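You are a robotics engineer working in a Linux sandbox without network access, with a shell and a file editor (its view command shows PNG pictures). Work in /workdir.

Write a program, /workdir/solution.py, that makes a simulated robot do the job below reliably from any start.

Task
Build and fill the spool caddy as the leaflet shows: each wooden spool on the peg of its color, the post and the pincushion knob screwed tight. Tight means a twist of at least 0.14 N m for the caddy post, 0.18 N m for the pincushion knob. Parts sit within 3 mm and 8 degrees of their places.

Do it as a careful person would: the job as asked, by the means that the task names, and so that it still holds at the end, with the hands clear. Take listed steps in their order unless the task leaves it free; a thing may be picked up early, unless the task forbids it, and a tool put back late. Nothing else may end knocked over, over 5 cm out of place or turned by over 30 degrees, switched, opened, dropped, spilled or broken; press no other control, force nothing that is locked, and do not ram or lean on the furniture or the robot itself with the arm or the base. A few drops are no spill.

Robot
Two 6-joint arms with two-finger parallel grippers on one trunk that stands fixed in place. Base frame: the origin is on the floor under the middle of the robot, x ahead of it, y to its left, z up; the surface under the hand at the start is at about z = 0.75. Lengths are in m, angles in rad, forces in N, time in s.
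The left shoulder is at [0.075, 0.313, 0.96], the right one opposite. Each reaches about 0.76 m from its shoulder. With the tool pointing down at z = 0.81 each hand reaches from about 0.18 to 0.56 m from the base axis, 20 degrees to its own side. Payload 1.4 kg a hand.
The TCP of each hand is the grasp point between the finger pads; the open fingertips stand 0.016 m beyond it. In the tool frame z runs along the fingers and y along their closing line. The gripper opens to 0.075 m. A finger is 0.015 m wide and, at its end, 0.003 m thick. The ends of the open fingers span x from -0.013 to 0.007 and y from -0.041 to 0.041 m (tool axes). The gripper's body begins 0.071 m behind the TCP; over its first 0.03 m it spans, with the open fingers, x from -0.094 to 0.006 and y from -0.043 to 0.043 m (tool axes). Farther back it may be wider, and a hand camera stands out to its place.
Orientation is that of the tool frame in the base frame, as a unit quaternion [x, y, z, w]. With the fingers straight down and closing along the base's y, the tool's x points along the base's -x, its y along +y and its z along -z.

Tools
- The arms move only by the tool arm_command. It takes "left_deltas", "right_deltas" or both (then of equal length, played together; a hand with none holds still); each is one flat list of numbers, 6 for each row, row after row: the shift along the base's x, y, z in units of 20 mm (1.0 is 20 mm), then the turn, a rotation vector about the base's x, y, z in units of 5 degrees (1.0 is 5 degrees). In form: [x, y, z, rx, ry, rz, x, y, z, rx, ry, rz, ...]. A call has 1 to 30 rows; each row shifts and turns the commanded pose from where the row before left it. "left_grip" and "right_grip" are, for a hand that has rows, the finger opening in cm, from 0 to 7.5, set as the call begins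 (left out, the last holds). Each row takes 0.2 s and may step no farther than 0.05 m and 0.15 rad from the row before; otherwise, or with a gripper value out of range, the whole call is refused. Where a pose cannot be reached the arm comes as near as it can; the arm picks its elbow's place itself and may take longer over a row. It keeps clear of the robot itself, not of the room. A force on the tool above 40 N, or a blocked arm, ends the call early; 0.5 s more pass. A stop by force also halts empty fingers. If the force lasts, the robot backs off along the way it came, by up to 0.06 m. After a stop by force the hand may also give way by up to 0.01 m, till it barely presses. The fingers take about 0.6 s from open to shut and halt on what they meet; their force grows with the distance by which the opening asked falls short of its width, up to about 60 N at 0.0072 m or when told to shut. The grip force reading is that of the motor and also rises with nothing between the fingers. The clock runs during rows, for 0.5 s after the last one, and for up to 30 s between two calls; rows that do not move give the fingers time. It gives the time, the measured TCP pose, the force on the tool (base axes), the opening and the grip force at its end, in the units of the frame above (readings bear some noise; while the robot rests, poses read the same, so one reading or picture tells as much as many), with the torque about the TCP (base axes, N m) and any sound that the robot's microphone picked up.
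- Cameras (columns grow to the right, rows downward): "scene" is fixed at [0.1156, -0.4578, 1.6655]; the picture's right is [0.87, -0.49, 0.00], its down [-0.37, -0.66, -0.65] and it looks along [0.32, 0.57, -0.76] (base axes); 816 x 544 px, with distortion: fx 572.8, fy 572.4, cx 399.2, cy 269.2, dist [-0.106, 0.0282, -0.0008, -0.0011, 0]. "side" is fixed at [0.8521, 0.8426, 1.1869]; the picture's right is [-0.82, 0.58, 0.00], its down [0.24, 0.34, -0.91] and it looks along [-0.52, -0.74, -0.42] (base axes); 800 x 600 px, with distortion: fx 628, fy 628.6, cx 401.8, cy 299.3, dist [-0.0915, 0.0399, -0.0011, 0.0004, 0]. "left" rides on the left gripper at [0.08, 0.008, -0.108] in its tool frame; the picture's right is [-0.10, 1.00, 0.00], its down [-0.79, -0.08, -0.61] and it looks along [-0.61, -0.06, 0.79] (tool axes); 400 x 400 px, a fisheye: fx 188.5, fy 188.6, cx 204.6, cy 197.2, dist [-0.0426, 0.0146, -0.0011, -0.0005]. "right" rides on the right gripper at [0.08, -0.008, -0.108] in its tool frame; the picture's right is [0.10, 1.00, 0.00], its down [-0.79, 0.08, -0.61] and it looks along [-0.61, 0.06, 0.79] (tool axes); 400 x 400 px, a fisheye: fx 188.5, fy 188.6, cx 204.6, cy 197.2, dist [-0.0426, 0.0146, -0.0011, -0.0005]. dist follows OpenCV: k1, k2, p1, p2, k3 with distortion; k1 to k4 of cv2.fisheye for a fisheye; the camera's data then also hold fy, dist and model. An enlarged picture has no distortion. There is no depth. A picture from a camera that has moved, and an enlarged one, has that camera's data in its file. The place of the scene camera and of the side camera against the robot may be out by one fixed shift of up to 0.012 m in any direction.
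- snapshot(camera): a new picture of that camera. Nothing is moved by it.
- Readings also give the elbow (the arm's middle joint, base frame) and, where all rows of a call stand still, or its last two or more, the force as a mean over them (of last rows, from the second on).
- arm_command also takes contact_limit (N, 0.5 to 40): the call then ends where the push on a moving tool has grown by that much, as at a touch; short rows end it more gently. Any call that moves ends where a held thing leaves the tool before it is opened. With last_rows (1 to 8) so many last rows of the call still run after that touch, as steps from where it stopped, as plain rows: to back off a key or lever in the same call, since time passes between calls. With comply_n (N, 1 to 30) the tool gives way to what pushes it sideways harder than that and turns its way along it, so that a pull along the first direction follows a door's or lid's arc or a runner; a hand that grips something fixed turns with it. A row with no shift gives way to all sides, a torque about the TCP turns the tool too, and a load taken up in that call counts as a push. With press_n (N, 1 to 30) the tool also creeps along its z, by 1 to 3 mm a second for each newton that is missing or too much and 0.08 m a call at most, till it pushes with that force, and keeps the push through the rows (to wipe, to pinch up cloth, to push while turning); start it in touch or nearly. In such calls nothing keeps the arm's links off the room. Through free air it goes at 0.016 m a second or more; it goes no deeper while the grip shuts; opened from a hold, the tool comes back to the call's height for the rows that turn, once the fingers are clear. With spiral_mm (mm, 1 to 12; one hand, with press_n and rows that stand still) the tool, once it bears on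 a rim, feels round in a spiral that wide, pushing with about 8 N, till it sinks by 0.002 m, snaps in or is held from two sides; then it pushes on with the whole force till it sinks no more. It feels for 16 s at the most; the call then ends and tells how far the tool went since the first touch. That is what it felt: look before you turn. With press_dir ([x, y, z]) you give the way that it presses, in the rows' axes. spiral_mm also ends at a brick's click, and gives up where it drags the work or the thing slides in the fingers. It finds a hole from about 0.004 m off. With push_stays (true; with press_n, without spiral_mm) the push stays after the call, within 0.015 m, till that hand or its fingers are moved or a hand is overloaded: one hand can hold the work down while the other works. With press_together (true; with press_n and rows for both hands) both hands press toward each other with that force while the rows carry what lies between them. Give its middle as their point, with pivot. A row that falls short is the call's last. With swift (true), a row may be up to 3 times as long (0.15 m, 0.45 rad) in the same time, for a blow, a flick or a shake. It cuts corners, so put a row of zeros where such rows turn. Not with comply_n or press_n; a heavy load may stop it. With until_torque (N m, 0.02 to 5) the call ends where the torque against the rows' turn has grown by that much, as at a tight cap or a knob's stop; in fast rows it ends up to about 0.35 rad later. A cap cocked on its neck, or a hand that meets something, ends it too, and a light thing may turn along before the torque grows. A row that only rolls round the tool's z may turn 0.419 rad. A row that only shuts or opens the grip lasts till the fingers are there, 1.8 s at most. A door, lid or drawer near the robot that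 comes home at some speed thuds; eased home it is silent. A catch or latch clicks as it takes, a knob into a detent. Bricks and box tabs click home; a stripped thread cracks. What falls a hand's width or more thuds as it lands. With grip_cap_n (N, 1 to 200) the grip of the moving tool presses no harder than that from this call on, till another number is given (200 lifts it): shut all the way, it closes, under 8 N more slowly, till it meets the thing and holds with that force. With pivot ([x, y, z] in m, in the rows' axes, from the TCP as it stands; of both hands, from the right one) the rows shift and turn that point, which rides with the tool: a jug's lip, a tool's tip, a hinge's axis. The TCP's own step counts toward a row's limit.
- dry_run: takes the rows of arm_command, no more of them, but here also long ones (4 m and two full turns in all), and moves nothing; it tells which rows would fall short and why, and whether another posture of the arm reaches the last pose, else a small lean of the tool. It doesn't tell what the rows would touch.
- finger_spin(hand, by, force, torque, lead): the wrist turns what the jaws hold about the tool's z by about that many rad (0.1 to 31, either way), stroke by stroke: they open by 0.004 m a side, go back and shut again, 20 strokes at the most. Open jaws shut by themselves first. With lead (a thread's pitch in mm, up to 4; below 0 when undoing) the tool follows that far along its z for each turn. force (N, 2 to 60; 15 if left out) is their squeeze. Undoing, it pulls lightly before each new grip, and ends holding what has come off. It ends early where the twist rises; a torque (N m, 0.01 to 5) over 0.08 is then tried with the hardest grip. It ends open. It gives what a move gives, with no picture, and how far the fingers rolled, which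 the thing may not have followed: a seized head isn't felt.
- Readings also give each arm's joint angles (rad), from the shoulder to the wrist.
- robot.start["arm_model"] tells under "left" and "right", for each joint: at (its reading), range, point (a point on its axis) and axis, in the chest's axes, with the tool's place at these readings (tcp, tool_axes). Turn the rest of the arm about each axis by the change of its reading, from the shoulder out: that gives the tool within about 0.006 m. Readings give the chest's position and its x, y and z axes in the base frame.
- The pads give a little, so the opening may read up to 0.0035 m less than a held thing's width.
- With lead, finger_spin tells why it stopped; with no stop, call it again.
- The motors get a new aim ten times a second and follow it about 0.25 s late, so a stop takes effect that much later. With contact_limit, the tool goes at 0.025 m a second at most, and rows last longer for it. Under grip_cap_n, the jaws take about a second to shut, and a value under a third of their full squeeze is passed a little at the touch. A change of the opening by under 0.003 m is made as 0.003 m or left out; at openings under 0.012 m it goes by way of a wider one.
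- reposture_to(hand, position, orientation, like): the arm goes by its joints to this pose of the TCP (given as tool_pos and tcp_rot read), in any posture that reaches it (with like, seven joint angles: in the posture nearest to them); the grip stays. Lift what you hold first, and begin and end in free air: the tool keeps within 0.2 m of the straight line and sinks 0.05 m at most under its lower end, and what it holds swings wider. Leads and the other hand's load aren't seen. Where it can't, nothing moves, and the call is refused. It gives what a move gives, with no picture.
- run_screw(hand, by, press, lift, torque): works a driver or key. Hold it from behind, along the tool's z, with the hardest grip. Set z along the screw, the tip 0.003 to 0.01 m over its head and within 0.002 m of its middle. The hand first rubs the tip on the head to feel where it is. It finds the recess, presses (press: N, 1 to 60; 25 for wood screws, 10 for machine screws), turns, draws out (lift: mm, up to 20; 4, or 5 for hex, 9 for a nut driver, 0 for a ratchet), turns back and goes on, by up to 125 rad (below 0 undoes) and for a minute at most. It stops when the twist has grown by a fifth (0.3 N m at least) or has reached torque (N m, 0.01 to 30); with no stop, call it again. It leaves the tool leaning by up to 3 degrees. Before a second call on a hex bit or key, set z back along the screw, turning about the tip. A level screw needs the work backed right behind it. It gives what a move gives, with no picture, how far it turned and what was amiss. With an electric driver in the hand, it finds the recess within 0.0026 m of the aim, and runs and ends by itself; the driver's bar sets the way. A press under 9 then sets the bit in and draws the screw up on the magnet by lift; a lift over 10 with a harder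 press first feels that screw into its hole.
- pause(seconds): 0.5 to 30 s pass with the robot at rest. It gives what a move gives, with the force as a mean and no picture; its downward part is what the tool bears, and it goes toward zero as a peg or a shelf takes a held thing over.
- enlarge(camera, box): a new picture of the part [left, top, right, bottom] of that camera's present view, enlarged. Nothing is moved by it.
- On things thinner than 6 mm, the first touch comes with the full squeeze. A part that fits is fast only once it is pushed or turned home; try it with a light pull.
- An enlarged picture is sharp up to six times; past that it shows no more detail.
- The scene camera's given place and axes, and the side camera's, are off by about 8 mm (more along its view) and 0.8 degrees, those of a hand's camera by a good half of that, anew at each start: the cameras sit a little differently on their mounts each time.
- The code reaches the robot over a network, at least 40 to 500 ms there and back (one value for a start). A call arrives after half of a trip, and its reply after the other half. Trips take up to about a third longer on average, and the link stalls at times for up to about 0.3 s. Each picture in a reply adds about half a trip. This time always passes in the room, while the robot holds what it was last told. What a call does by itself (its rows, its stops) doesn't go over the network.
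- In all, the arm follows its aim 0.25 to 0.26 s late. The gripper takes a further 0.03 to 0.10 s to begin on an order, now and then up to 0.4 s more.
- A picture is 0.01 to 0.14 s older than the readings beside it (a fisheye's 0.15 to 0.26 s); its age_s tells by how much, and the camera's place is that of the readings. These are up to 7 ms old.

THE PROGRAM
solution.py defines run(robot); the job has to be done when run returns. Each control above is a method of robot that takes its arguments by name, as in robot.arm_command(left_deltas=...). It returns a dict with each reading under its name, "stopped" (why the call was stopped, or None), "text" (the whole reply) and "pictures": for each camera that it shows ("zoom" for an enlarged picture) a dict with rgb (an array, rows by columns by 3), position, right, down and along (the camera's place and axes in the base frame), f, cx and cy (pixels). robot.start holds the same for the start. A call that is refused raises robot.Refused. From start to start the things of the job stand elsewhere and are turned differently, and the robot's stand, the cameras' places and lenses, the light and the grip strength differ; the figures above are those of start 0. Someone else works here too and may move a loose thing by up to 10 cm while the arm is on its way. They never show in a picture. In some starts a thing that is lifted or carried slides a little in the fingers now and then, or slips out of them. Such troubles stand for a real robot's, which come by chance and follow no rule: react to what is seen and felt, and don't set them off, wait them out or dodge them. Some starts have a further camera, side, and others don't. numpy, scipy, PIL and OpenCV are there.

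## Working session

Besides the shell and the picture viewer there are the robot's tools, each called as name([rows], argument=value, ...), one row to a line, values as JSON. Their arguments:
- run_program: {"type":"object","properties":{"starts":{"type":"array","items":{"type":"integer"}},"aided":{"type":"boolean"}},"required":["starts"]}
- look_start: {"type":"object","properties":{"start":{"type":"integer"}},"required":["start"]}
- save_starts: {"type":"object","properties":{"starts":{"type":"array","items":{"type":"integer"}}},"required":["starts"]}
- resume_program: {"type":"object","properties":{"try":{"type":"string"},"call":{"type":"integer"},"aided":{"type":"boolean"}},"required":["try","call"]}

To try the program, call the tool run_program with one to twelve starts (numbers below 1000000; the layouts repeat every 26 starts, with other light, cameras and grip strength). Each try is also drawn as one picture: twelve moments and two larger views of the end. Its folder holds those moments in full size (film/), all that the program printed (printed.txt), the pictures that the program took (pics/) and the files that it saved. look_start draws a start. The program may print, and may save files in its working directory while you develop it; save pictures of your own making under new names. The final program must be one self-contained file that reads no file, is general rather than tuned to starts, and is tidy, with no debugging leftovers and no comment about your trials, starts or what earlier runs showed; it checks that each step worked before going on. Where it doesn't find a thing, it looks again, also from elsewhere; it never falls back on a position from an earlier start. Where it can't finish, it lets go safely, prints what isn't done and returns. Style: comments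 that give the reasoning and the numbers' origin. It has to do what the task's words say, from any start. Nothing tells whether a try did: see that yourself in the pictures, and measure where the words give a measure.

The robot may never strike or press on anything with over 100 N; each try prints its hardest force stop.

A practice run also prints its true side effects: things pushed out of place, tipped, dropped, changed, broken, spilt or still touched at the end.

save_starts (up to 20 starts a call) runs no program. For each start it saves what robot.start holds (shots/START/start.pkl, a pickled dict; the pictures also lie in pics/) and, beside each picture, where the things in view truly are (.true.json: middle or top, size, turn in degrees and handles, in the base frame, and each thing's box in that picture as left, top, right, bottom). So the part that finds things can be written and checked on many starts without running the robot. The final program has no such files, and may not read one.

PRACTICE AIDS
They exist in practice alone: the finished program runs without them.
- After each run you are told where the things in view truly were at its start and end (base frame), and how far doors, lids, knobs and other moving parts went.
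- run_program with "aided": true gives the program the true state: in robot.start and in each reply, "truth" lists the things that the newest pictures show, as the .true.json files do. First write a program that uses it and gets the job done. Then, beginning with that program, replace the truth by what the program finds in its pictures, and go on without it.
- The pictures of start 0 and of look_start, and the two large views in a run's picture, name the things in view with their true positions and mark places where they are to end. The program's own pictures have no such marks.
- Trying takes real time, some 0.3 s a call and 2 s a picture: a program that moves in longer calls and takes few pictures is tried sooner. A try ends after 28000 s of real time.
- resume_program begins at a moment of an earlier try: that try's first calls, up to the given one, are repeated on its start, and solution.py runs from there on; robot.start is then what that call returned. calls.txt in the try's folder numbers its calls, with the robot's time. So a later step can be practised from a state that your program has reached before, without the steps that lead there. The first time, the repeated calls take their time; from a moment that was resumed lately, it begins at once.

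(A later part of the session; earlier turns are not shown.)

```bash
cd /workdir && ls && wc -l src/* dev/* && cat build.py && cat src/10_geometry.py src/20_shapes.py
```

```text
build.py
cal.pkl
cal2.pkl
cal3.pkl
cal4.pkl
dev
dump.py
exp
fingcal.py
lib.py
mont.py
partcal.py
partcal2.py
partobs.pkl
pics
replay.py
runs
shapecal.py
shots
solution.py
src
start0
state_cal4.pkl
t1.py
t10.py
t2.py
t3.py
t4.py
t5.py
t6.py
t7.py
t8.py
t9.py
v
   86 src/10_geometry.py
  138 src/20_shapes.py
  146 src/30_vision.py
   48 src/35_colour.py
  164 src/40_arm.py
  164 src/50_rig.py
   53 dev/log.py
   16 dev/x1.py
   46 dev/x2.py
   41 dev/x3.py
   59 dev/x3lib.py
   53 dev/x4.py
 1014 total
import sys, glob
parts=sorted(glob.glob('src/*.py'))
skip=[a[1:] for a in sys.argv[1:] if a.startswith('-')]
text=''.join(open(p).read() for p in parts if not any(s in p for s in skip))
open('lib.py','w').write(text)
extra=[a for a in sys.argv[1:] if not a.startswith('-')]
open('solution.py','w').write(text+''.join('\n'+open(p).read() for p in extra))
print(len(text.splitlines()),'lines')
import cv2
import numpy as np
from scipy.optimize import least_squares
from scipy.spatial.transform import Rotation

MM = 0.001
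DEG = np.pi / 180
UP = np.array([0.0, 0.0, 1.0])


class Trouble(Exception):
    """A step did not work out; the caller looks again and retries, or gives up."""


# ---------------------------------------------------------------------------------------------
# Poses: 4 x 4 matrices in the robot's base frame. Most helpers also take stacks of them.
# ---------------------------------------------------------------------------------------------

def pose(rotation=np.eye(3), position=(0.0, 0.0, 0.0)):
    rotation, position = np.asarray(rotation), np.asarray(position)
    T = np.zeros(np.broadcast_shapes(rotation.shape[:-2], position.shape[:-1]) + (4, 4))
    T[..., :3, :3], T[..., :3, 3], T[..., 3, 3] = rotation, position, 1.0
    return T


def shift(x=0.0, y=0.0, z=0.0):
    return pose(position=np.stack(np.broadcast_arrays(x, y, z), -1))


def turn(axis, angle):
    """Rotation about the x, y or z axis (0, 1, 2)."""
    T = pose(position=np.zeros(np.shape(angle) + (3,)))
    i, j = (axis + 1) % 3, (axis + 2) % 3
    T[..., i, i] = T[..., j, j] = np.cos(angle)
    T[..., j, i], T[..., i, j] = np.sin(angle), -np.sin(angle)
    return T


def inverse(T):
    back = np.swapaxes(T[..., :3, :3], -1, -2)
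    return pose(back, -(back @ T[..., :3, 3:])[..., 0])


def carry(T, points):
    """Points (n x 3) given in the frame T, in the frame that T is given in."""
    return points @ np.swapaxes(T[..., :3, :3], -1, -2) + T[..., None, :3, 3]


def nudged(T, step):
    """T shifted by step[:3] and turned about its own origin by the rotation vector step[3:]."""
    return pose(Rotation.from_rotvec(step[..., 3:]).as_matrix() @ T[..., :3, :3], T[..., :3, 3] + step[..., :3])


def between(A, B):
    """The step that nudges A to B."""
    spin = Rotation.from_matrix(B[..., :3, :3] @ np.swapaxes(A[..., :3, :3], -1, -2)).as_rotvec()
    return np.concatenate([B[..., :3, 3] - A[..., :3, 3], spin], -1)


def length(v):
    return np.linalg.norm(v, axis=-1)


def unit(v):
    return v / (length(v)[..., None] + 1e-12)


def wrap(angle, period=2 * np.pi):
    return (angle + period / 2) % period - period / 2


def yaw_of(T):
    return np.arctan2(T[..., 1, 0], T[..., 0, 0])


def tilt_of(T):
    return np.arccos(np.clip(T[..., 2, 2], -1, 1))


def tool_facing(heading, pitch):
    """Fingers closing level, and leaning by pitch from straight down toward heading.

    The hand camera is then on the side away from heading.
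    """
    return turn(2, heading) @ turn(1, np.pi - np.asarray(pitch))


# ---------------------------------------------------------------------------------------------
# The kit. Every piece is made of turned bodies. Their profiles (radius and height in mm, from
# the foot up) were measured in enlarged pictures and are good to about 0.1 mm.
# ---------------------------------------------------------------------------------------------

class Shape:
    """Turned bodies with parallel axes: (x, y, [(radius, height, finish of the face up to there)])."""

    def __init__(self, *bodies):
        faces, rings, self.finish = [], [], []
        for x, y, profile in bodies:
            first = len(faces)
            for a, b in zip(profile, profile[1:]):
                faces.append((x, y, a[0], a[1], b[0], b[1]))
                self.finish.append(b[2])
            last = len(faces) - 1
            rings += [(x, y, p[0], p[1], max(first + i - 1, first), min(first + i, last))
                      for i, p in enumerate(profile) if p[0] > 0]
        self.faces = np.array(faces) * MM
        self.rings, self.ring_faces = np.array(rings)[:, :4] * MM, np.array(rings)[:, 4:].astype(int)
        run = self.faces[:, 4:] - self.faces[:, 2:4]
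        self.widths, self.normals = length(run), unit(run)[:, ::-1] * [1, -1]
        a, b = self.ring_faces.T
        finish = np.array(self.finish)
        # A ring that is no outline shows well where the finish changes, faintly at a crease.
        creased = (self.normals[a] * self.normals[b]).sum(1) < 0.5
        self.ring_shows = np.where((finish[a] != finish[b]) | (a == b), 1.0, 0.3 * creased)
        self.height = self.rings[:, 3].max()
        self.radius = (length(self.rings[:, :2]) + self.rings[:, 2]).max()

    def cast(self, eye, rays):
        """For each ray eye + t * ray: t and the face of its first hit (inf and -1 for a miss)."""
        x, y, r0, z0, r1, z1 = self.faces.T
        ex, ey = eye[0] - x, eye[1] - y
        dx, dy, dz = rays.T[..., None]
        flat = z1 == z0
        slope = (r1 - r0) / np.where(flat, 1, z1 - z0)
        r = r0 + slope * (eye[2] - z0)
        a, b = dx * dx + dy * dy - (slope * dz) ** 2, ex * dx + ey * dy - r * slope * dz
        with np.errstate(all='ignore'):
            t = (z0 - eye[2]) / dz
            off = np.hypot(ex + t * dx, ey + t * dy)
            hit = np.where(flat & (t > 0) & ((off - r0) * (off - r1) <= 0), t, np.inf)
            root = np.sqrt(b * b - a * (ex * ex + ey * ey - r * r))
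            for t in ((-b - root) / a, (-b + root) / a):
                z = eye[2] + t * dz
                hit = np.where(~flat & (t > 0) & (t < hit) & ((z - z0) * (z - z1) <= 0), t, hit)
        t = hit.min(1)
        return t, np.where(np.isfinite(t), hit.argmin(1), -1)

    def edges(self, eye, spacing):
        """Points, tangents and weights of the edges that show from eye."""
        def spread(counts):
            owner = np.repeat(np.arange(len(counts)), counts)
            return owner, (np.arange(len(owner)) - (np.cumsum(counts) - counts)[owner] + 0.5) / counts[owner]

        ring, part = spread(np.clip(2 * np.pi * self.rings[:, 2] / spacing, 10, 160).astype(int))
        x, y, r, z = self.rings[ring].T
        c, s = np.cos(2 * np.pi * part), np.sin(2 * np.pi * part)
        points, tangents = np.c_[x + r * c, y + r * s, z], np.c_[-s, c, 0 * c]
        sight = eye - points
        sight = np.c_[sight[:, 0] * c + sight[:, 1] * s, sight[:, 2]]
        front = (self.normals[self.ring_faces[ring]] * sight[:, None]).sum(2) > 0
        weights = np.where(front[:, 0] != front[:, 1], 1.0, front[:, 0] * self.ring_shows[ring])

        # The two straight outlines of each cone or cylinder face.
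        counts = np.maximum(1, np.round(self.widths / spacing)).astype(int) * (self.normals[:, 0] > 0.05)
        face, part = spread(counts)
        x, y, r0, z0, r1, z1 = self.faces[face].T
        graze = (r0 - self.normals[face, 1] / self.normals[face, 0] * (eye[2] - z0)) / np.hypot(eye[0] - x, eye[1] - y)
        for side in (-1, 1):
            angle = np.arctan2(eye[1] - y, eye[0] - x) + side * np.arccos(np.clip(graze, -1, 1))
            c, s, r = np.cos(angle), np.sin(angle), r0 + part * (r1 - r0)
            points = np.r_[points, np.c_[x + r * c, y + r * s, z0 + part * (z1 - z0)]]
            tangents = np.r_[tangents, unit(np.c_[(r1 - r0) * c, (r1 - r0) * s, z1 - z0])]
            weights = np.r_[weights, np.minimum(1, self.widths[face] / spacing) * (np.abs(graze) < 1)]
        points, tangents, weights = points[weights > 0], tangents[weights > 0], weights[weights > 0]
        open_ = (1 - self.cast(eye, points - eye)[0]) * length(points - eye) < 0.6 * MM
        return points[open_], tangents[open_], weights[open_]


# The leaflet's view from above: red in front, then these against the clock.
PEG_COLOURS = ('red', 'orange', 'yellow', 'green', 'blue', 'purple', 'white')
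PEGS = {colour: 66.0 * np.array([np.sin(2 * np.pi * i / 7), -np.cos(2 * np.pi * i / 7)])
        for i, colour in enumerate(PEG_COLOURS)}
PINS = [39.0 * np.array([np.cos(angle), np.sin(angle)]) for angle in np.array([45, 135, 225, -45]) * DEG]

BASE = Shape(
    (0, 0, [(0, -1), (83, -1, 'walnut'), (87.4, 3.4, 'walnut'), (87.75, 13.4, 'walnut'), (83.95, 20, 'walnut'),
            (0, 20, 'walnut')]),
    (0, 0, [(2.5, 20), (2.5, 32.8, 'steel'), (1.9, 33.8, 'steel'), (0, 33.8, 'steel')]),
    *[(*PEGS[colour], [(16.47, 20.1), (2.93, 20.1, colour), (2.93, 48.4, 'beech'), (2.45, 49.4, 'beech'),
                       (0, 49.4, 'beech')]) for colour in PEG_COLOURS])
POST = Shape((0, 0, [(0, 14), (3.27, 14, 'hole'), (3.27, 0, 'hole'), (14.9, 0, 'walnut'), (14.9, 15, 'walnut'),
                     (9.2, 20, 'walnut'), (12, 26.8, 'walnut'), (12, 57.6, 'walnut'), (9.2, 65.7, 'walnut'),
                     (13.9, 73.4, 'walnut'), (13.9, 79.7, 'walnut'), (3, 79.7, 'walnut'), (3, 108.5, 'steel'),
                     (2.4, 109.5, 'steel'), (0, 109.5, 'steel')]))
TIER = Shape(
    (0, 0, [(3.2, 0), (50, 0, 'walnut'), (53, 6.5, 'walnut'), (52.3, 7.2, 'walnut'), (13.3, 7.2, 'walnut'),
            (13.3, 18.2, 'walnut'), (3.2, 18.2, 'walnut'), (3.2, 0, 'hole')]),
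    *[(*pin, [(2.65, 7.2), (2.65, 19.8, 'beech'), (1.85, 21, 'beech'), (0, 21, 'beech')]) for pin in PINS])
KNOB = Shape((0, 0, [(0, 0), (15.8, 0, 'walnut'), (15.8, 13, 'walnut'), (22.9, 17.8, 'walnut'), (22.9, 27.9, 'walnut'),
                     (21.5, 27.9, 'cushion'), (19.55, 36, 'cushion'), (14, 41, 'cushion'), (7.4, 44, 'cushion'),
                     (0.01, 45, 'cushion')]))
THIMBLE = Shape((0, 0, [(0, 0), (9.47, 0, 'brass'), (9.47, 1.9, 'brass'), (8.8, 3.4, 'brass'), (7.1, 17.5, 'brass'),
                        (4.9, 20.8, 'brass'), (0, 20.8, 'brass')]))
BOBBIN = Shape((0, 0, [(3.1, 0), (10.2, 0, 'steel'), (10.2, 1, 'steel'), (9.5, 1, 'steel'), (9.5, 10.5, 'pink'),
                       (10.2, 10.5, 'steel'), (10.2, 11.5, 'steel'), (3.1, 11.5, 'steel'), (3.1, 0, 'hole')]))


def spool_shape(colour):
    return Shape((0, 0, [(3.5, 0), (4.8, 0, 'beech'), (12.43, 0, colour), (14.5, 0, 'beech'), (14.9, 0.4, 'beech'),
                         (14.9, 2.4, 'beech'), (12, 5.2, 'beech'), (14.04, 5.2, colour), (14.04, 35, colour),
                         (12, 35, colour), (14.9, 37.8, 'beech'), (14.9, 39.8, 'beech'), (14.5, 40.2, 'beech'),
                         (12.43, 40.2, 'beech'), (4.8, 40.2, colour), (3.5, 40.2, 'beech'), (3.5, 0, 'hole')]))


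class Fingers:
    """The outline of both fingers as the hand's own camera sees it, in the tool frame."""

    # Corners in mm, y counted from the pad: up the straight edge, over the tip, down the flared edge.
    CORNERS = np.array([(6.7, 19.4, -40.9), (6.0, 7.82, -12.4), (5.9, 3.02, 14.1), (6.0, 2.04, 15.1),
                        (4.57, 0.25, 16.05), (-8.94, -0.07, 12.15), (-34.7, 0.8, -20.9)]) * MM

    def __init__(self, opening):
        self.outlines = [(self.CORNERS + [0, opening / 2, 0]) * [1, side, 1] for side in (-1, 1)]

    def edges(self, eye, spacing):
        points, tangents = [], []
        for outline in self.outlines:
            for a, b in zip(outline, outline[1:]):
                count = int(np.clip(length(b - a) / spacing, 3, 14))
                points.append(a + np.linspace(0.15, 0.85, count)[:, None] * (b - a))
                tangents.append(np.tile(unit(b - a), (count, 1)))
        points = np.vstack(points)
        return points, np.vstack(tangents), np.ones(len(points))
```

```bash
cd /workdir && cat src/30_vision.py src/35_colour.py
```

```text
# ---------------------------------------------------------------------------------------------
# Measuring in pictures: a shape's edges are projected and pulled onto the edges in the picture.
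# ---------------------------------------------------------------------------------------------

class View:
    """An enlarged (undistorted) picture and the pose T of the camera that took it."""

    def __init__(self, picture, T):
        self.rgb, self.f, self.T = picture['rgb'], picture['f'], T
        self.centre = np.array([picture['cx'], picture['cy']])
        self.size = np.array(self.rgb.shape[1::-1])
        self.smooth = cv2.GaussianBlur(self.rgb.astype(np.float32), (0, 0), 0.7)
        self.covered = np.zeros(self.rgb.shape[:2], np.float32)     # 1 where the robot is in the way

    @property
    def eye(self):
        return self.T[:3, 3]

    def project(self, points):
        local = (points - self.eye) @ self.T[:3, :3]
        return self.f * local[..., :2] / np.maximum(local[..., 2:], 0.01) + self.centre

    def rays(self, pixels):
        return np.concatenate([(pixels - self.centre) / self.f, np.ones_like(pixels[..., :1])], -1) @ self.T[:3, :3].T

    def on_level(self, pixels, z):
        rays = self.rays(pixels)
        return self.eye + rays * (z - self.eye[2]) / np.minimum(rays[..., 2:], -1e-3)

    def shows(self, pixels):
        inside = ((pixels > 3) & (pixels < self.size - 4)).all(-1)
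        return inside & (sample(self.covered, pixels) < 0.5)

    def cover(self, points, margin=2):
        """Marks the convex hull of these points as out of sight."""
        hull = cv2.convexHull(np.clip(self.project(points), -5000, 5000).astype(np.int32))
        cv2.fillConvexPoly(self.covered, hull, 1.0)
        cv2.polylines(self.covered, [hull], True, 1.0, 2 * margin + 1)


def sample(image, pixels):
    """Bilinear samples of a picture at any array of (column, row)."""
    flat = pixels.reshape(-1, 2).astype(np.float32)
    rows = np.zeros((len(flat) // 1024 + 1, 1024, 2), np.float32)     # remap takes no long rows
    rows.reshape(-1, 2)[:len(flat)] = flat
    values = cv2.remap(image, rows, None, cv2.INTER_LINEAR, borderMode=cv2.BORDER_REPLICATE)
    return values.reshape((-1,) + image.shape[2:])[:len(flat)].reshape(pixels.shape[:-1] + image.shape[2:])


def in_front(eye, points, others):
    """Which points are hidden from eye by one of the (shape, pose) in others."""
    hidden = np.zeros(len(points), bool)
    reach = length(points - eye)
    rays = (points - eye) / reach[:, None]
    for shape, T in others:
        middle = T[:3, 3] + T[:3, 2] * shape.height / 2 - eye
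        near = ~hidden & (length(np.cross(rays, middle)) < np.hypot(shape.radius, shape.height / 2))
        if near.any():
            hidden[near] = shape.cast((eye - T[:3, 3]) @ T[:3, :3], rays[near] @ T[:3, :3])[0] < reach[near] - 0.6 * MM
    return hidden


def visible_edges(view, shape, T, others=(), spacing=6):
    """Edge points about spacing pixels apart: places, pixels, normals in the picture, weights."""
    eye = (view.eye - T[:3, 3]) @ T[:3, :3]
    points, tangents, weights = shape.edges(eye, spacing * length(eye) / view.f)
    points, tangents = carry(T, points), tangents @ T[:3, :3].T
    pixels = view.project(points)
    along = unit(view.project(points + 1e-4 * tangents) - pixels)
    seen = view.shows(pixels)
    seen[seen] = ~in_front(view.eye, points[seen], others)
    return points[seen], pixels[seen], (along[:, ::-1] * [-1, 1])[seen], weights[seen]


def edge_offsets(view, pixels, normals, reach):
    """How far along each normal the nearest clear edge lies (pixels), and how clear it is (0 to 1)."""
    steps = np.arange(-reach - 1, reach + 1.01, 0.5)
    across = pixels[:, None] + steps[:, None] * normals[:, None]
    along = (normals[:, ::-1] * [-1, 1])[:, None]
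    profile = sum(sample(view.smooth, across + k * along) for k in (-1.5, 0, 1.5)) / 3
    slope = length(profile[:, 2:] - profile[:, :-2])
    before, peak, after, steps = slope[:, :-2], slope[:, 1:-1], slope[:, 2:], steps[2:-2]
    appeal = ((peak >= after) & (peak > before)) * np.minimum(peak, 25) * np.exp(-0.5 * (steps / (0.6 * reach)) ** 2)
    best = np.arange(len(pixels)), appeal.argmax(1)
    before, peak, after = before[best], peak[best], after[best]
    fine = 0.25 * np.clip((before - after) / np.minimum(before - 2 * peak + after, -1e-6), -1, 1)
    # Grain makes slopes of up to 3 grey levels a pixel; from 15 on an edge is beyond doubt.
    return steps[best[1]] + fine, np.clip((peak - 3) / 12, 0, 1) * (appeal[best] > 0)


def doubt(position, angle):
    """The information matrix of a pose known to about so many m and rad (one figure or three each)."""
    return np.diag(np.r_[np.broadcast_to(position, 3), np.broadcast_to(angle, 3)] ** -2.0)


class Fit:
    """The pose T of one rigid thing that best explains its edges in one or more views.

    sights is a list of (view, shape); prior is what is known about the guess beforehand.
    support is the share of the edges in sight that were found, seen is their number.
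    """

    def __init__(self, sights, guess, prior, others=(), reaches=(10, 6, 4, 2.5, 2)):
        self.T, self.information, self.support, self.seen = guess, prior, 0.0, 0.0
        for reach in reaches:
            rows = [self.measure(view, shape, others, reach) for view, shape in sights]
            change, offsets, weights, clear = (np.concatenate(column) for column in zip(*rows))
            self.seen = weights.sum()
            if self.seen < 3:
                return
            back, step = between(self.T, guess), np.zeros(6)
            for k in range(6):
                # Wrong edges lose their say as the tolerance shrinks. Neighbouring points err
                # together, so each counts as if it were good to one pixel only.
                tolerance = max(0.35, 0.5 * reach * 0.6 ** k)
                say = weights * clear / (1 + ((offsets - change @ step) / tolerance) ** 2)
                self.information = change.T @ (change * say[:, None]) + prior
                step = np.linalg.solve(self.information, change.T @ (say * offsets) + prior @ back)
            self.T = nudged(self.T, step)
        self.support = (weights * clear * (np.abs(offsets - change @ step) < 0.8)).sum() / self.seen

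    def measure(self, view, shape, others, reach):
        points, pixels, normals, weights = visible_edges(view, shape, self.T, others)
        offsets, clear = edge_offsets(view, pixels, normals, reach)
        local = (points - view.eye) @ view.T[:3, :3]
        by_shift = np.c_[normals, -(normals * local[:, :2]).sum(1) / local[:, 2]] * view.f / local[:, 2:] @ view.T[:3, :3].T
        return np.c_[by_shift, np.cross(points - self.T[:3, 3], by_shift)], offsets, weights, clear


def slide(view, shape, T, radius, others=()):
    """T moved across the line of sight by up to radius (m), to where most of its edges are met."""
    distance = (T[:3, 3] - view.eye) @ view.T[:3, 2]
    reach = radius * view.f / distance
    stride = max(1.5, reach / 14)
    _, pixels, normals, weights = visible_edges(view, shape, T, others, spacing=max(6, 2 * stride))
    if not len(pixels):
        return T
    blurred = cv2.GaussianBlur(view.smooth, (0, 0), 0.8 * stride)
    steps = np.arange(-reach, reach + 1e-6, stride)
    moves = np.stack(np.meshgrid(steps, steps), -1).reshape(-1, 1, 2)
    moves = moves[length(moves[:, 0]) <= reach + stride]
    rise = length(sample(blurred, pixels + moves + stride * normals) - sample(blurred, pixels + moves - stride * normals))
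    best = moves[(np.minimum(rise, 25) @ weights).argmax(), 0]
    return pose(T[:3, :3], T[:3, 3] + view.T[:3, :2] @ best * distance / view.f)


def colour_maps(view):
    hsv = cv2.cvtColor(view.rgb, cv2.COLOR_RGB2HSV)
    H, S, V = hsv[..., 0].astype(int), hsv[..., 1], hsv[..., 2]
    ms = {'green': (H >= 45) & (H <= 85) & (S > 60), 'blue': (H >= 100) & (H <= 118) & (S > 70), 'purple': (H >= 124) & (H <= 155) & (S > 50),
          'yellow': (H >= 21) & (H <= 33) & (S > 120) & (V > 130), 'red': ((H <= 3) | (H >= 174)) & (S > 130) & (V > 130), 'orange': (H >= 8) & (H <= 16) & (S > 140) & (V > 170)}
    return {k: m.astype(np.float32) for k, m in ms.items()}


def find_base(view, near, radius, table):
    """The base's pose within radius of near, by its ring of coloured discs and then by its edges."""
    cell, rim = 4 * MM, 17
    count = int(radius / cell)
    steps = np.arange(-count - rim, count + rim + 1) * cell
    grid = np.stack(np.meshgrid(near[0] + steps, near[1] + steps, [table + 0.02], indexing='ij'), -1)[:, :, 0]
    pixels = view.project(grid)
    maps = {colour: sample(image, pixels) * view.shows(pixels) for colour, image in colour_maps(view).items()}
    # A disc is a round patch with none of its colour around it.
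    discs = {colour: cv2.GaussianBlur(m, (0, 0), 2.0) - cv2.GaussianBlur(m, (0, 0), 6.0) for colour, m in maps.items()}
    best = -np.inf, None
    for yaw in np.arange(0, 360, 6) * DEG:
        votes = 0
        for colour, disc in discs.items():
            i, j = rim + np.round(turn(2, yaw)[:2, :2] @ PEGS[colour] * MM / cell).astype(int)
            votes = votes + np.minimum(disc[i:i + 2 * count + 1, j:j + 2 * count + 1], 0.35)
        i, j = np.unravel_index(votes.argmax(), votes.shape)
        if votes[i, j] > best[0]:
            best = votes[i, j], shift(*grid[i + rim, j + rim, :2], table) @ turn(2, yaw)
    if best[0] < 0.6:
        return None
    T = best[1]
    # The camera's tilt may be off by degrees, so the middles of the discs come first.
    seen = []
    for colour, m in maps.items():
        peg = np.r_[PEGS[colour] * MM, 0.02]
        weights = m * (length(grid - carry(T, peg[None])) < 0.026)
        if weights.sum() > 25:      # half a disc
            seen.append((peg, view.project((grid * weights[..., None]).sum((0, 1)) / weights.sum())))
    if len(seen) >= 3:
        pegs, middles = map(np.array, zip(*seen))
        scale = length(T[:3, 3] - view.eye) / view.f / (1.5 * MM)

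        def misfit(step):
            return np.r_[(view.project(carry(nudged(T, step), pegs)) - middles).ravel() * scale, step / np.repeat([0.02, 0.07], 3)]
        T = nudged(T, least_squares(misfit, np.zeros(6), loss='soft_l1', x_scale=0.01).x)
    fit = Fit([(view, BASE)], T, doubt(0.02, 0.1), reaches=(10, 8, 6, 4, 3, 2, 2))
    return fit if fit.support > 0.4 else None
```

```bash
cd /workdir && cat src/40_arm.py src/50_rig.py
```

```text
# ---------------------------------------------------------------------------------------------
# The arms. Lengths are those of robot.start["arm_model"]. Joints are counted alike for both
# arms: yaw, three pitches, wrist yaw and roll, all zero with the upper arm upright and the
# forearm and fingers pointing ahead.
# ---------------------------------------------------------------------------------------------

SHOULDER_OUT, UPPER_ARM, FOREARM, WRIST_LINK = 0.02, 0.264, (0.245, 0.06), 0.0741
WRIST_TO_TOOL = shift(x=0.1662, z=-0.044) @ turn(1, np.pi / 2)
# The arm's ranges less a margin. The elbow stays 20 degrees short of straight: near full
# stretch the robot's own solver hunts, and the hand wanders by centimetres.
JOINT_LOW = np.array([-1.9, -1.45, -0.98, -1.47, -1.35, -1.98])
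JOINT_HIGH = np.array([1.9, 1.98, 1.35, 1.47, 1.35, 1.98])
# Friction and play make a joint stop short, by an amount that repeats only if it always arrives
# slowly and from the same side. So exact moves begin at this offset from their goal: about 13 mm
# above it, with the sideways shifts of shoulder and wrist cancelling.
LEAD_IN = np.array([0.012, -0.028, -0.012, 0.032, -0.03, 0.024])


def links(q, mount):
    """Frames of the six joints, then the tool's pose."""
    q = np.moveaxis(q, -1, 0)
    steps = (turn(2, q[0]), shift(x=SHOULDER_OUT) @ turn(1, q[1]), shift(z=UPPER_ARM) @ turn(1, q[2]),
             shift(x=FOREARM[0], z=FOREARM[1]) @ turn(1, q[3]), shift(x=WRIST_LINK) @ turn(2, q[4]),
             turn(0, q[5]), WRIST_TO_TOOL)
    frames = [pose(position=mount)]
    for step in steps:
        frames.append(frames[-1] @ step)
    return frames[1:]


def joints_for(T, mount):
    """Joints that put the tool at T with the elbow up; a straight elbow where T is out of reach."""
    wrist = T @ inverse(WRIST_TO_TOOL)
    x, y, z = np.moveaxis(wrist[..., :3, 3] - mount, -1, 0)
    yaw = np.arctan2(y, x)
    wrist = turn(2, -yaw) @ wrist
    side, pitch = np.arcsin(np.clip(wrist[..., 1, 0], -1, 1)), np.arctan2(-wrist[..., 2, 0], wrist[..., 0, 0])
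    wrist = turn(2, -side) @ turn(1, -pitch) @ wrist
    x, z = np.hypot(x, y) - SHOULDER_OUT - WRIST_LINK * np.cos(pitch), z + WRIST_LINK * np.sin(pitch)
    span, forearm = np.hypot(x, z), np.hypot(*FOREARM)
    shoulder = np.arctan2(x, z) - np.arccos(np.clip((span ** 2 + UPPER_ARM ** 2 - forearm ** 2) / (2 * span * UPPER_ARM), -1, 1))
    both = np.arctan2(FOREARM[1], FOREARM[0]) - np.arctan2(z - UPPER_ARM * np.cos(shoulder), x - UPPER_ARM * np.sin(shoulder))
    return np.stack([yaw, shoulder, both - shoulder, wrap(pitch - both), side,
                     np.arctan2(wrist[..., 2, 1], wrist[..., 1, 1])], -1)


def gravity_load(q):
    """Torque of the arm's weight on each joint (N m), from rough masses; only its trend matters."""
    frames = links(q, np.zeros(3))
    places = [frame[..., :3, 3] for frame in frames]
    lumps = [(1.47, (places[1] + places[2]) / 2), (0.98, (places[2] + places[3]) / 2), (0.47, (places[3] + places[4]) / 2),
             (0.4, places[4]), (0.7, carry(frames[6], np.array([[-0.03, 0, -0.09]]))[..., 0, :])]
    load = np.zeros(np.shape(q))
    for joint, axis in ((1, 1), (2, 1), (3, 1), (4, 2), (5, 0)):
        moment = sum(mass * np.cross(place - places[joint], -9.81 * UP) for mass, place in lumps[joint - 1:])
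        load[..., joint] = (moment * frames[joint][..., :3, axis]).sum(-1)
    return load


def camera_pose(picture):
    axes = np.array([picture['right'], picture['down'], picture['along']], float).T
    return pose(Rotation.from_matrix(axes).as_matrix(), picture['position'])


class Arm:
    """One arm: what its motors read, how its links truly stand, and what it was last told.

    A joint truly stands at reading + offset + sag * load - play * way, where way is the sign of
    its last motion, and the whole arm stands a little askew. Friction leaves the reading short of
    the command by lag. The figures below are typical ones; calibration and use refine them.
    """

    def __init__(self, name, start):
        self.name, self.side = name, 1 if name == 'left' else -1
        self.mount = np.array([0.06, 0.3 * self.side, 0.96])
        self.offset, self.sag = np.zeros(6), np.array([0, 0.75, 1.4, 5.5, 7.0, 0]) * 1e-3
        self.play = np.array([3.0, 1.3, 0.4, 0.7, 1.9, 1.0]) * 1e-3
        self.askew = np.eye(4)
        self.lag = np.array([[-3.5, -16, -20, -15, -13, -11], [3.5, 20, 12, 12, 13, 11]]) * 1e-3
        self.way = np.ones(6)
        self.note(start)
        self.told, self.goal = self.read(self.q), self.q
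        self.camera_read = inverse(self.told) @ camera_pose(start['pictures'][name])
        self.camera = self.camera_read      # its true place on the hand, once that is measured
        self.grip = self.opening

    def note(self, reply):
        rotation = Rotation.from_quat(reply[self.name + '_tcp_rot']).as_matrix()
        self.q = joints_for(pose(rotation, reply[self.name + '_tool_pos']), self.mount)
        self.opening, self.force = reply[self.name + '_opening'], np.array(reply[self.name + '_force'])

    def read(self, q):
        return links(q, self.mount)[-1]

    def bent(self, q):
        return q + self.offset + self.sag * gravity_load(q)

    def true(self, q):
        return self.askew @ self.read(self.bent(q))

    @property
    def now(self):
        """The reading with the play taken out: what goals are given in."""
        return self.q - self.play * self.way

    @property
    def tool(self):
        return self.true(self.now)

    def solve(self, T):
        q = joints_for(inverse(self.askew) @ T, self.mount) - self.offset
        return q - self.sag * gravity_load(q)

    def margin(self, q):
        """How far (rad) the tightest joint is inside its range."""
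        return np.minimum(q - JOINT_LOW, JOINT_HIGH - q).min(-1)

    def line(self, T, speed=0.08, start=None):
        """Goals, one a row (0.2 s), that take the tool straight to T."""
        begin = self.true(self.goal) if start is None else start
        step = between(begin, T)
        count = int(max(length(step[:3]) / speed, length(step[3:]) / (5 * speed)) / 0.2) + 1
        return self.solve(nudged(begin, np.arange(1, count + 1)[:, None] / count * step))

    def sweep(self, q, start=None):
        """Goals that take the joints evenly to q, at the pace that a row allows."""
        begin = self.goal if start is None else start
        tools = self.read(np.linspace(begin, q, 21))
        steps = between(tools[:-1], tools[1:])
        count = int(20 * max(length(steps[:, :3]).max() / 0.036, length(steps[:, 3:]).max() / 0.115)) + 1
        return np.linspace(begin, q, count + 1)[1:]

    def commands(self, goals, rests):
        """Poses to command, from the last one on: each joint is led by its lag and play."""
        path = np.vstack([self.goal, goals])
        commands = []
        for i, q in enumerate(goals):
            # A joint is turned round only for a motion that is worth it.
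            ahead = path[i + 1:i + 6] - path[i]
            back = ((q - path[i]) * self.way < 0) & ((ahead * self.way).min(0) < -0.001)
            self.way = np.where(back, -self.way, self.way)
            commands.append(q + self.way * self.play + np.where(self.way > 0, self.lag[1], self.lag[0]))
        told = [self.told]
        for T in self.read(np.array(commands)):
            step = between(told[-1], T)
            count = int(max(length(step[:3]) / 0.049, length(step[3:]) / 0.147)) + 1
            told += list(nudged(told[-1], np.arange(1, count + 1)[:, None] / count * step))
        self.goal, self.told = goals[-1], told[-1]
        return np.array(told + [self.told] * rests)

    def halt(self, told):
        """After a stop the robot's commanded pose lies on the rows' line, as far as the tool got."""
        fine = nudged(told[:-1, None], (np.linspace(0, 1, 21)[:, None] * between(told[:-1], told[1:])[:, None]))
        fine = fine.reshape(-1, 4, 4)
        self.told = fine[length(between(fine, self.read(self.q)) * np.repeat([1, 0.05], 3)).argmin()]
        self.goal = self.now

    def learn_lag(self, led):
        """After a lead-in through free air, what is left between command and reading is the lag."""
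        side, joints = (self.way > 0).astype(int), np.arange(6)
        left = joints_for(self.told, self.mount) - self.q
        self.lag[side, joints] += 0.6 * led * np.clip(left - self.lag[side, joints], -0.012, 0.012)


# ---------------------------------------------------------------------------------------------
# The robot as a whole: moving, looking, and measuring its own errors.
# ---------------------------------------------------------------------------------------------

def raw_pixels(lens, slopes):
    """Where rays with these slopes (x/z, y/z) fall in a camera's own, distorted picture."""
    r = np.maximum(length(slopes), 1e-9)[:, None]
    k = lens.get('dist', np.zeros(2))
    angle = np.arctan(r) if lens.get('model') == 'fisheye' else np.minimum(r, 1.2)
    return slopes / r * angle * (1 + k[0] * angle ** 2 + k[1] * angle ** 4) * lens['f'] + [lens['cx'], lens['cy']]


def ball(centre, radius):
    return centre + radius * np.r_[np.eye(3), -np.eye(3)]


class Rig:
    def __init__(self, robot):
        self.robot = robot
        self.left, self.right = self.arms = [Arm(name, robot.start) for name in ('left', 'right')]
        self.lenses = robot.start['pictures']
        self.fixed = {name: camera_pose(lens) for name, lens in self.lenses.items() if name in ('scene', 'side')}

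    def call(self, tool, **arguments):
        reply = getattr(self.robot, tool)(**arguments)
        for arm in self.arms:
            arm.note(reply)
        return reply

    def move(self, arm, goals=None, grip=None, settle=2, **options):
        """Runs the arm through these goals; grip is the opening in m, set as it begins."""
        told = arm.commands(np.array([arm.goal] if goals is None else goals), settle)
        rows = between(told[:-1], told[1:]) / np.repeat([0.02, 5 * DEG], 3)
        if grip is not None:
            arm.grip = float(np.clip(grip, 0, 0.075))
            options[arm.name + '_grip'] = 100 * arm.grip
        for first in range(0, len(rows), 30):
            reply = self.call('arm_command', **{arm.name + '_deltas': rows[first:first + 30].ravel().tolist()}, **options)
            if reply['stopped']:
                arm.halt(told[first:first + 31])
                raise Trouble(f"the {arm.name} arm was stopped: {reply['stopped']}")
        return reply

    def arrive(self, arm, q, before=(), led=np.ones(6), **options):
        """Goes through the goals in before and comes to rest at q by the lead-in."""
        via = q + led * LEAD_IN
        path = [*before, *arm.sweep(via, before[-1] if len(before) else None), via, *np.linspace(via, q, 4)[1:]]
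        self.move(arm, path, **options)
        arm.learn_lag(led)

    def enlarge(self, name, T, points):
        """An enlarged picture that just holds these points, from the camera now at T."""
        local = carry(inverse(T), points)
        slopes = np.clip(local[:, :2] / np.maximum(local[:, 2:], 0.02), -1.3, 1.3)
        (x0, y0), (x1, y1) = slopes.min(0), slopes.max(0)
        corners = raw_pixels(self.lenses[name], np.array([(x0, y0), (x0, y1), (x1, y0), (x1, y1)]))
        height, width = self.lenses[name]['rgb'].shape[:2]
        left = np.clip(corners[:2, 0].max(), 0, width - 40)
        top = np.clip(corners[::2, 1].max(), 0, height - 40)
        box = left, top, np.clip(corners[2:, 0].min(), left + 40, width), np.clip(corners[1::2, 1].min(), top + 40, height)
        return self.robot.enlarge(camera=name, box=[int(round(edge)) for edge in box])['pictures']['zoom']

    def look_fixed(self, name, points):
        return View(self.enlarge(name, self.fixed[name], points), self.fixed[name])

    def look(self, arm, points):
        """A view from the arm's camera, with its own fingers masked."""
        picture = self.enlarge(arm.name, arm.tool @ arm.camera, points)
        # The picture's pose is a finer and later reading of the joints than the last reply.
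        arm.q = joints_for(camera_pose(picture) @ inverse(arm.camera_read), arm.mount)
        view = View(picture, arm.tool @ arm.camera)
        for outline in Fingers(arm.opening).outlines:
            root = outline[[0, 0, -1, -1]] * [0, 1, 0] + np.array([(8, 0, -70), (-90, 0, -70), (-90, 0, -65), (7, 0, -65)]) * MM
            view.cover(carry(arm.tool, np.r_[outline, root]), margin=3)
        return view

    def home(self, arm):
        return joints_for(pose(position=arm.mount) @ turn(2, 0.65 * arm.side) @ shift(0.26, 0, 0.02) @ tool_facing(0, 0), arm.mount)

    def calibration_stands(self, arm, base, count=9):
        """Joint settings, as unlike as can be, from which the hand's camera sees the base.

        The hand stays well above the parts and short of the base, behind which the leaflet stands.
        """
        middle = base[:3, 3] + 0.02 * UP
        toward = middle - arm.mount
        heading, pitch, distance, high, wide = np.random.default_rng(0).uniform(
            [-100 * DEG, -30 * DEG, 0.26, 0.1, -0.3], [100 * DEG, 45 * DEG, 0.48, 0.5, 0.3], (4000, 5)).T
        cameras = tool_facing(np.arctan2(toward[1], toward[0]) + heading, pitch) @ arm.camera
        sight = (cameras[:, :3, :3] @ unit(np.c_[wide, -high, np.ones_like(wide)])[..., None])[..., 0]
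        tools = pose(cameras[:, :3, :3], middle - distance[:, None] * sight) @ inverse(arm.camera)
        q = arm.solve(tools)
        hand = carry(tools, np.array([(0, 0, 0.02), (0.1, 0, -0.11), (-0.1, 0, -0.08)])) - middle
        q = q[(arm.margin(q) > 0.05) & (hand[..., 2].min(1) > 0.12) & ((hand @ base[:3, 1]).max(1) < 0.02)
              & (tools[:, 0, 3] > 0.25) & (np.abs(q[:, 4]) < 0.9) & (np.abs(q[:, 5]) < 1.5)]
        chosen = [q[np.abs(q - q.mean(0)).sum(1).argmin()]]
        while len(chosen) < count:
            chosen.append(q[length((q[:, None] - chosen) * [2, 1.5, 1.5, 1, 1, 0.5]).min(1).argmax()])
        ordered = [arm.goal]
        while chosen:
            ordered.append(chosen.pop(int(np.abs(chosen - ordered[-1]).max(1).argmin())))
        return ordered[1:]

    def measure_fingers(self, arm, views):
        """Finds the camera's true place on the hand from views of the fingers at several openings."""
        start = slide(*views[-1], np.eye(4), 0.014)
        fit = Fit(views, start, doubt(0.005, 0.007), reaches=(14, 10, 8, 6, 4, 3, 2, 2))
        if fit.support < 0.4:
            raise Trouble(f'the {arm.name} fingers are not to be made out')
        arm.camera = inverse(fit.T) @ arm.camera_read
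        return fit

    def watch_base(self, arm, base):
        """Sees the base from many stands: (joints, ways, its pose from the camera, weight) for each."""
        sightings, fingers = [], []
        for i, q in enumerate(self.calibration_stands(arm, base)):
            self.arrive(arm, q, grip={1: 0.06, 3: 0.02, 5: 0.04}.get(i, 0.075))
            if arm.grip < 0.07:
                tips = np.vstack(Fingers(arm.opening + 0.024).outlines) + [[0, 0, 0.004]]
                picture = self.enlarge(arm.name, arm.camera_read, np.r_[tips, ball(0.017 * UP, 0.022)])
                fingers.append((View(picture, arm.camera_read), Fingers(arm.opening)))
            view = self.look(arm, ball(base[:3, 3], 0.125))
            fit = find_base(view, base[:2, 3], 0.07, base[2, 3])
            if fit:
                # Beyond the picture's own doubt the joints scatter by about half a millimetre.
                spread = np.linalg.inv(fit.information) + np.linalg.inv(doubt(0.5 * MM, 0.002))
                sightings.append((arm.q, arm.way, inverse(view.T) @ fit.T, np.linalg.cholesky(np.linalg.inv(spread)).T))
        self.move(arm, arm.sweep(self.home(arm)), settle=0)
        if len(sightings) < 5:
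            raise Trouble(f'the {arm.name} camera does not see the base')
        self.measure_fingers(arm, fingers)
        return sightings

    def calibrate(self, base):
        """Finds the joints' errors, and the base's pose, such that all sightings of it agree."""
        sightings = [[np.array(column) for column in zip(*self.watch_base(arm, base))] for arm in self.arms]
        usual = [(arm.sag, arm.play, arm.camera) for arm in self.arms]
        # Likely sizes of the unknowns, in mm and mrad.
        size = 1e-3 * np.r_[10, 10, 2, 20, np.tile(np.r_[     # the base: x, y, z, yaw; then for each arm:
            12, 15, 12, 50, 40, 60,             # offsets
            0, 0.4, 0.7, 1.5, 4, 1,             # sag, for each N m
            0.5, 0.7, 0.4, 0.5, 0.6, 0.5,       # play
            0.3, 0.3, 0.3, 5, 5, 5,             # the camera's place, beyond what the fingers showed
            8, 4, 4, 5, 8, 0], 2)]              # the arm's stand, which leans back by about 20 mrad

        def adopt(x):
            x = x * size
            for arm, own, (sag, play, camera) in zip(self.arms, x[4:].reshape(2, 5, 6), usual):
                arm.offset, arm.sag, arm.play = own[0], sag + own[1], play + own[2]
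                arm.camera = inverse(nudged(np.eye(4), own[3])) @ camera
                arm.askew = nudged(pose(position=arm.mount) @ turn(1, -0.02), own[4]) @ pose(position=-arm.mount)
            return shift(*(base[:3, 3] + x[:3])) @ turn(2, yaw_of(base) + x[3])

        def misfit(x):
            T = adopt(x)
            errors = [(weight @ between(arm.true(q - arm.play * way) @ arm.camera @ seen, T)[..., None]).ravel()
                      for arm, (q, way, seen, weight) in zip(self.arms, sightings)]
            return np.concatenate(errors + [x])

        rough = least_squares(misfit, np.zeros(len(size))).x
        self.calibration = least_squares(misfit, rough, loss='soft_l1', f_scale=2.0)
        return adopt(self.calibration.x)
```

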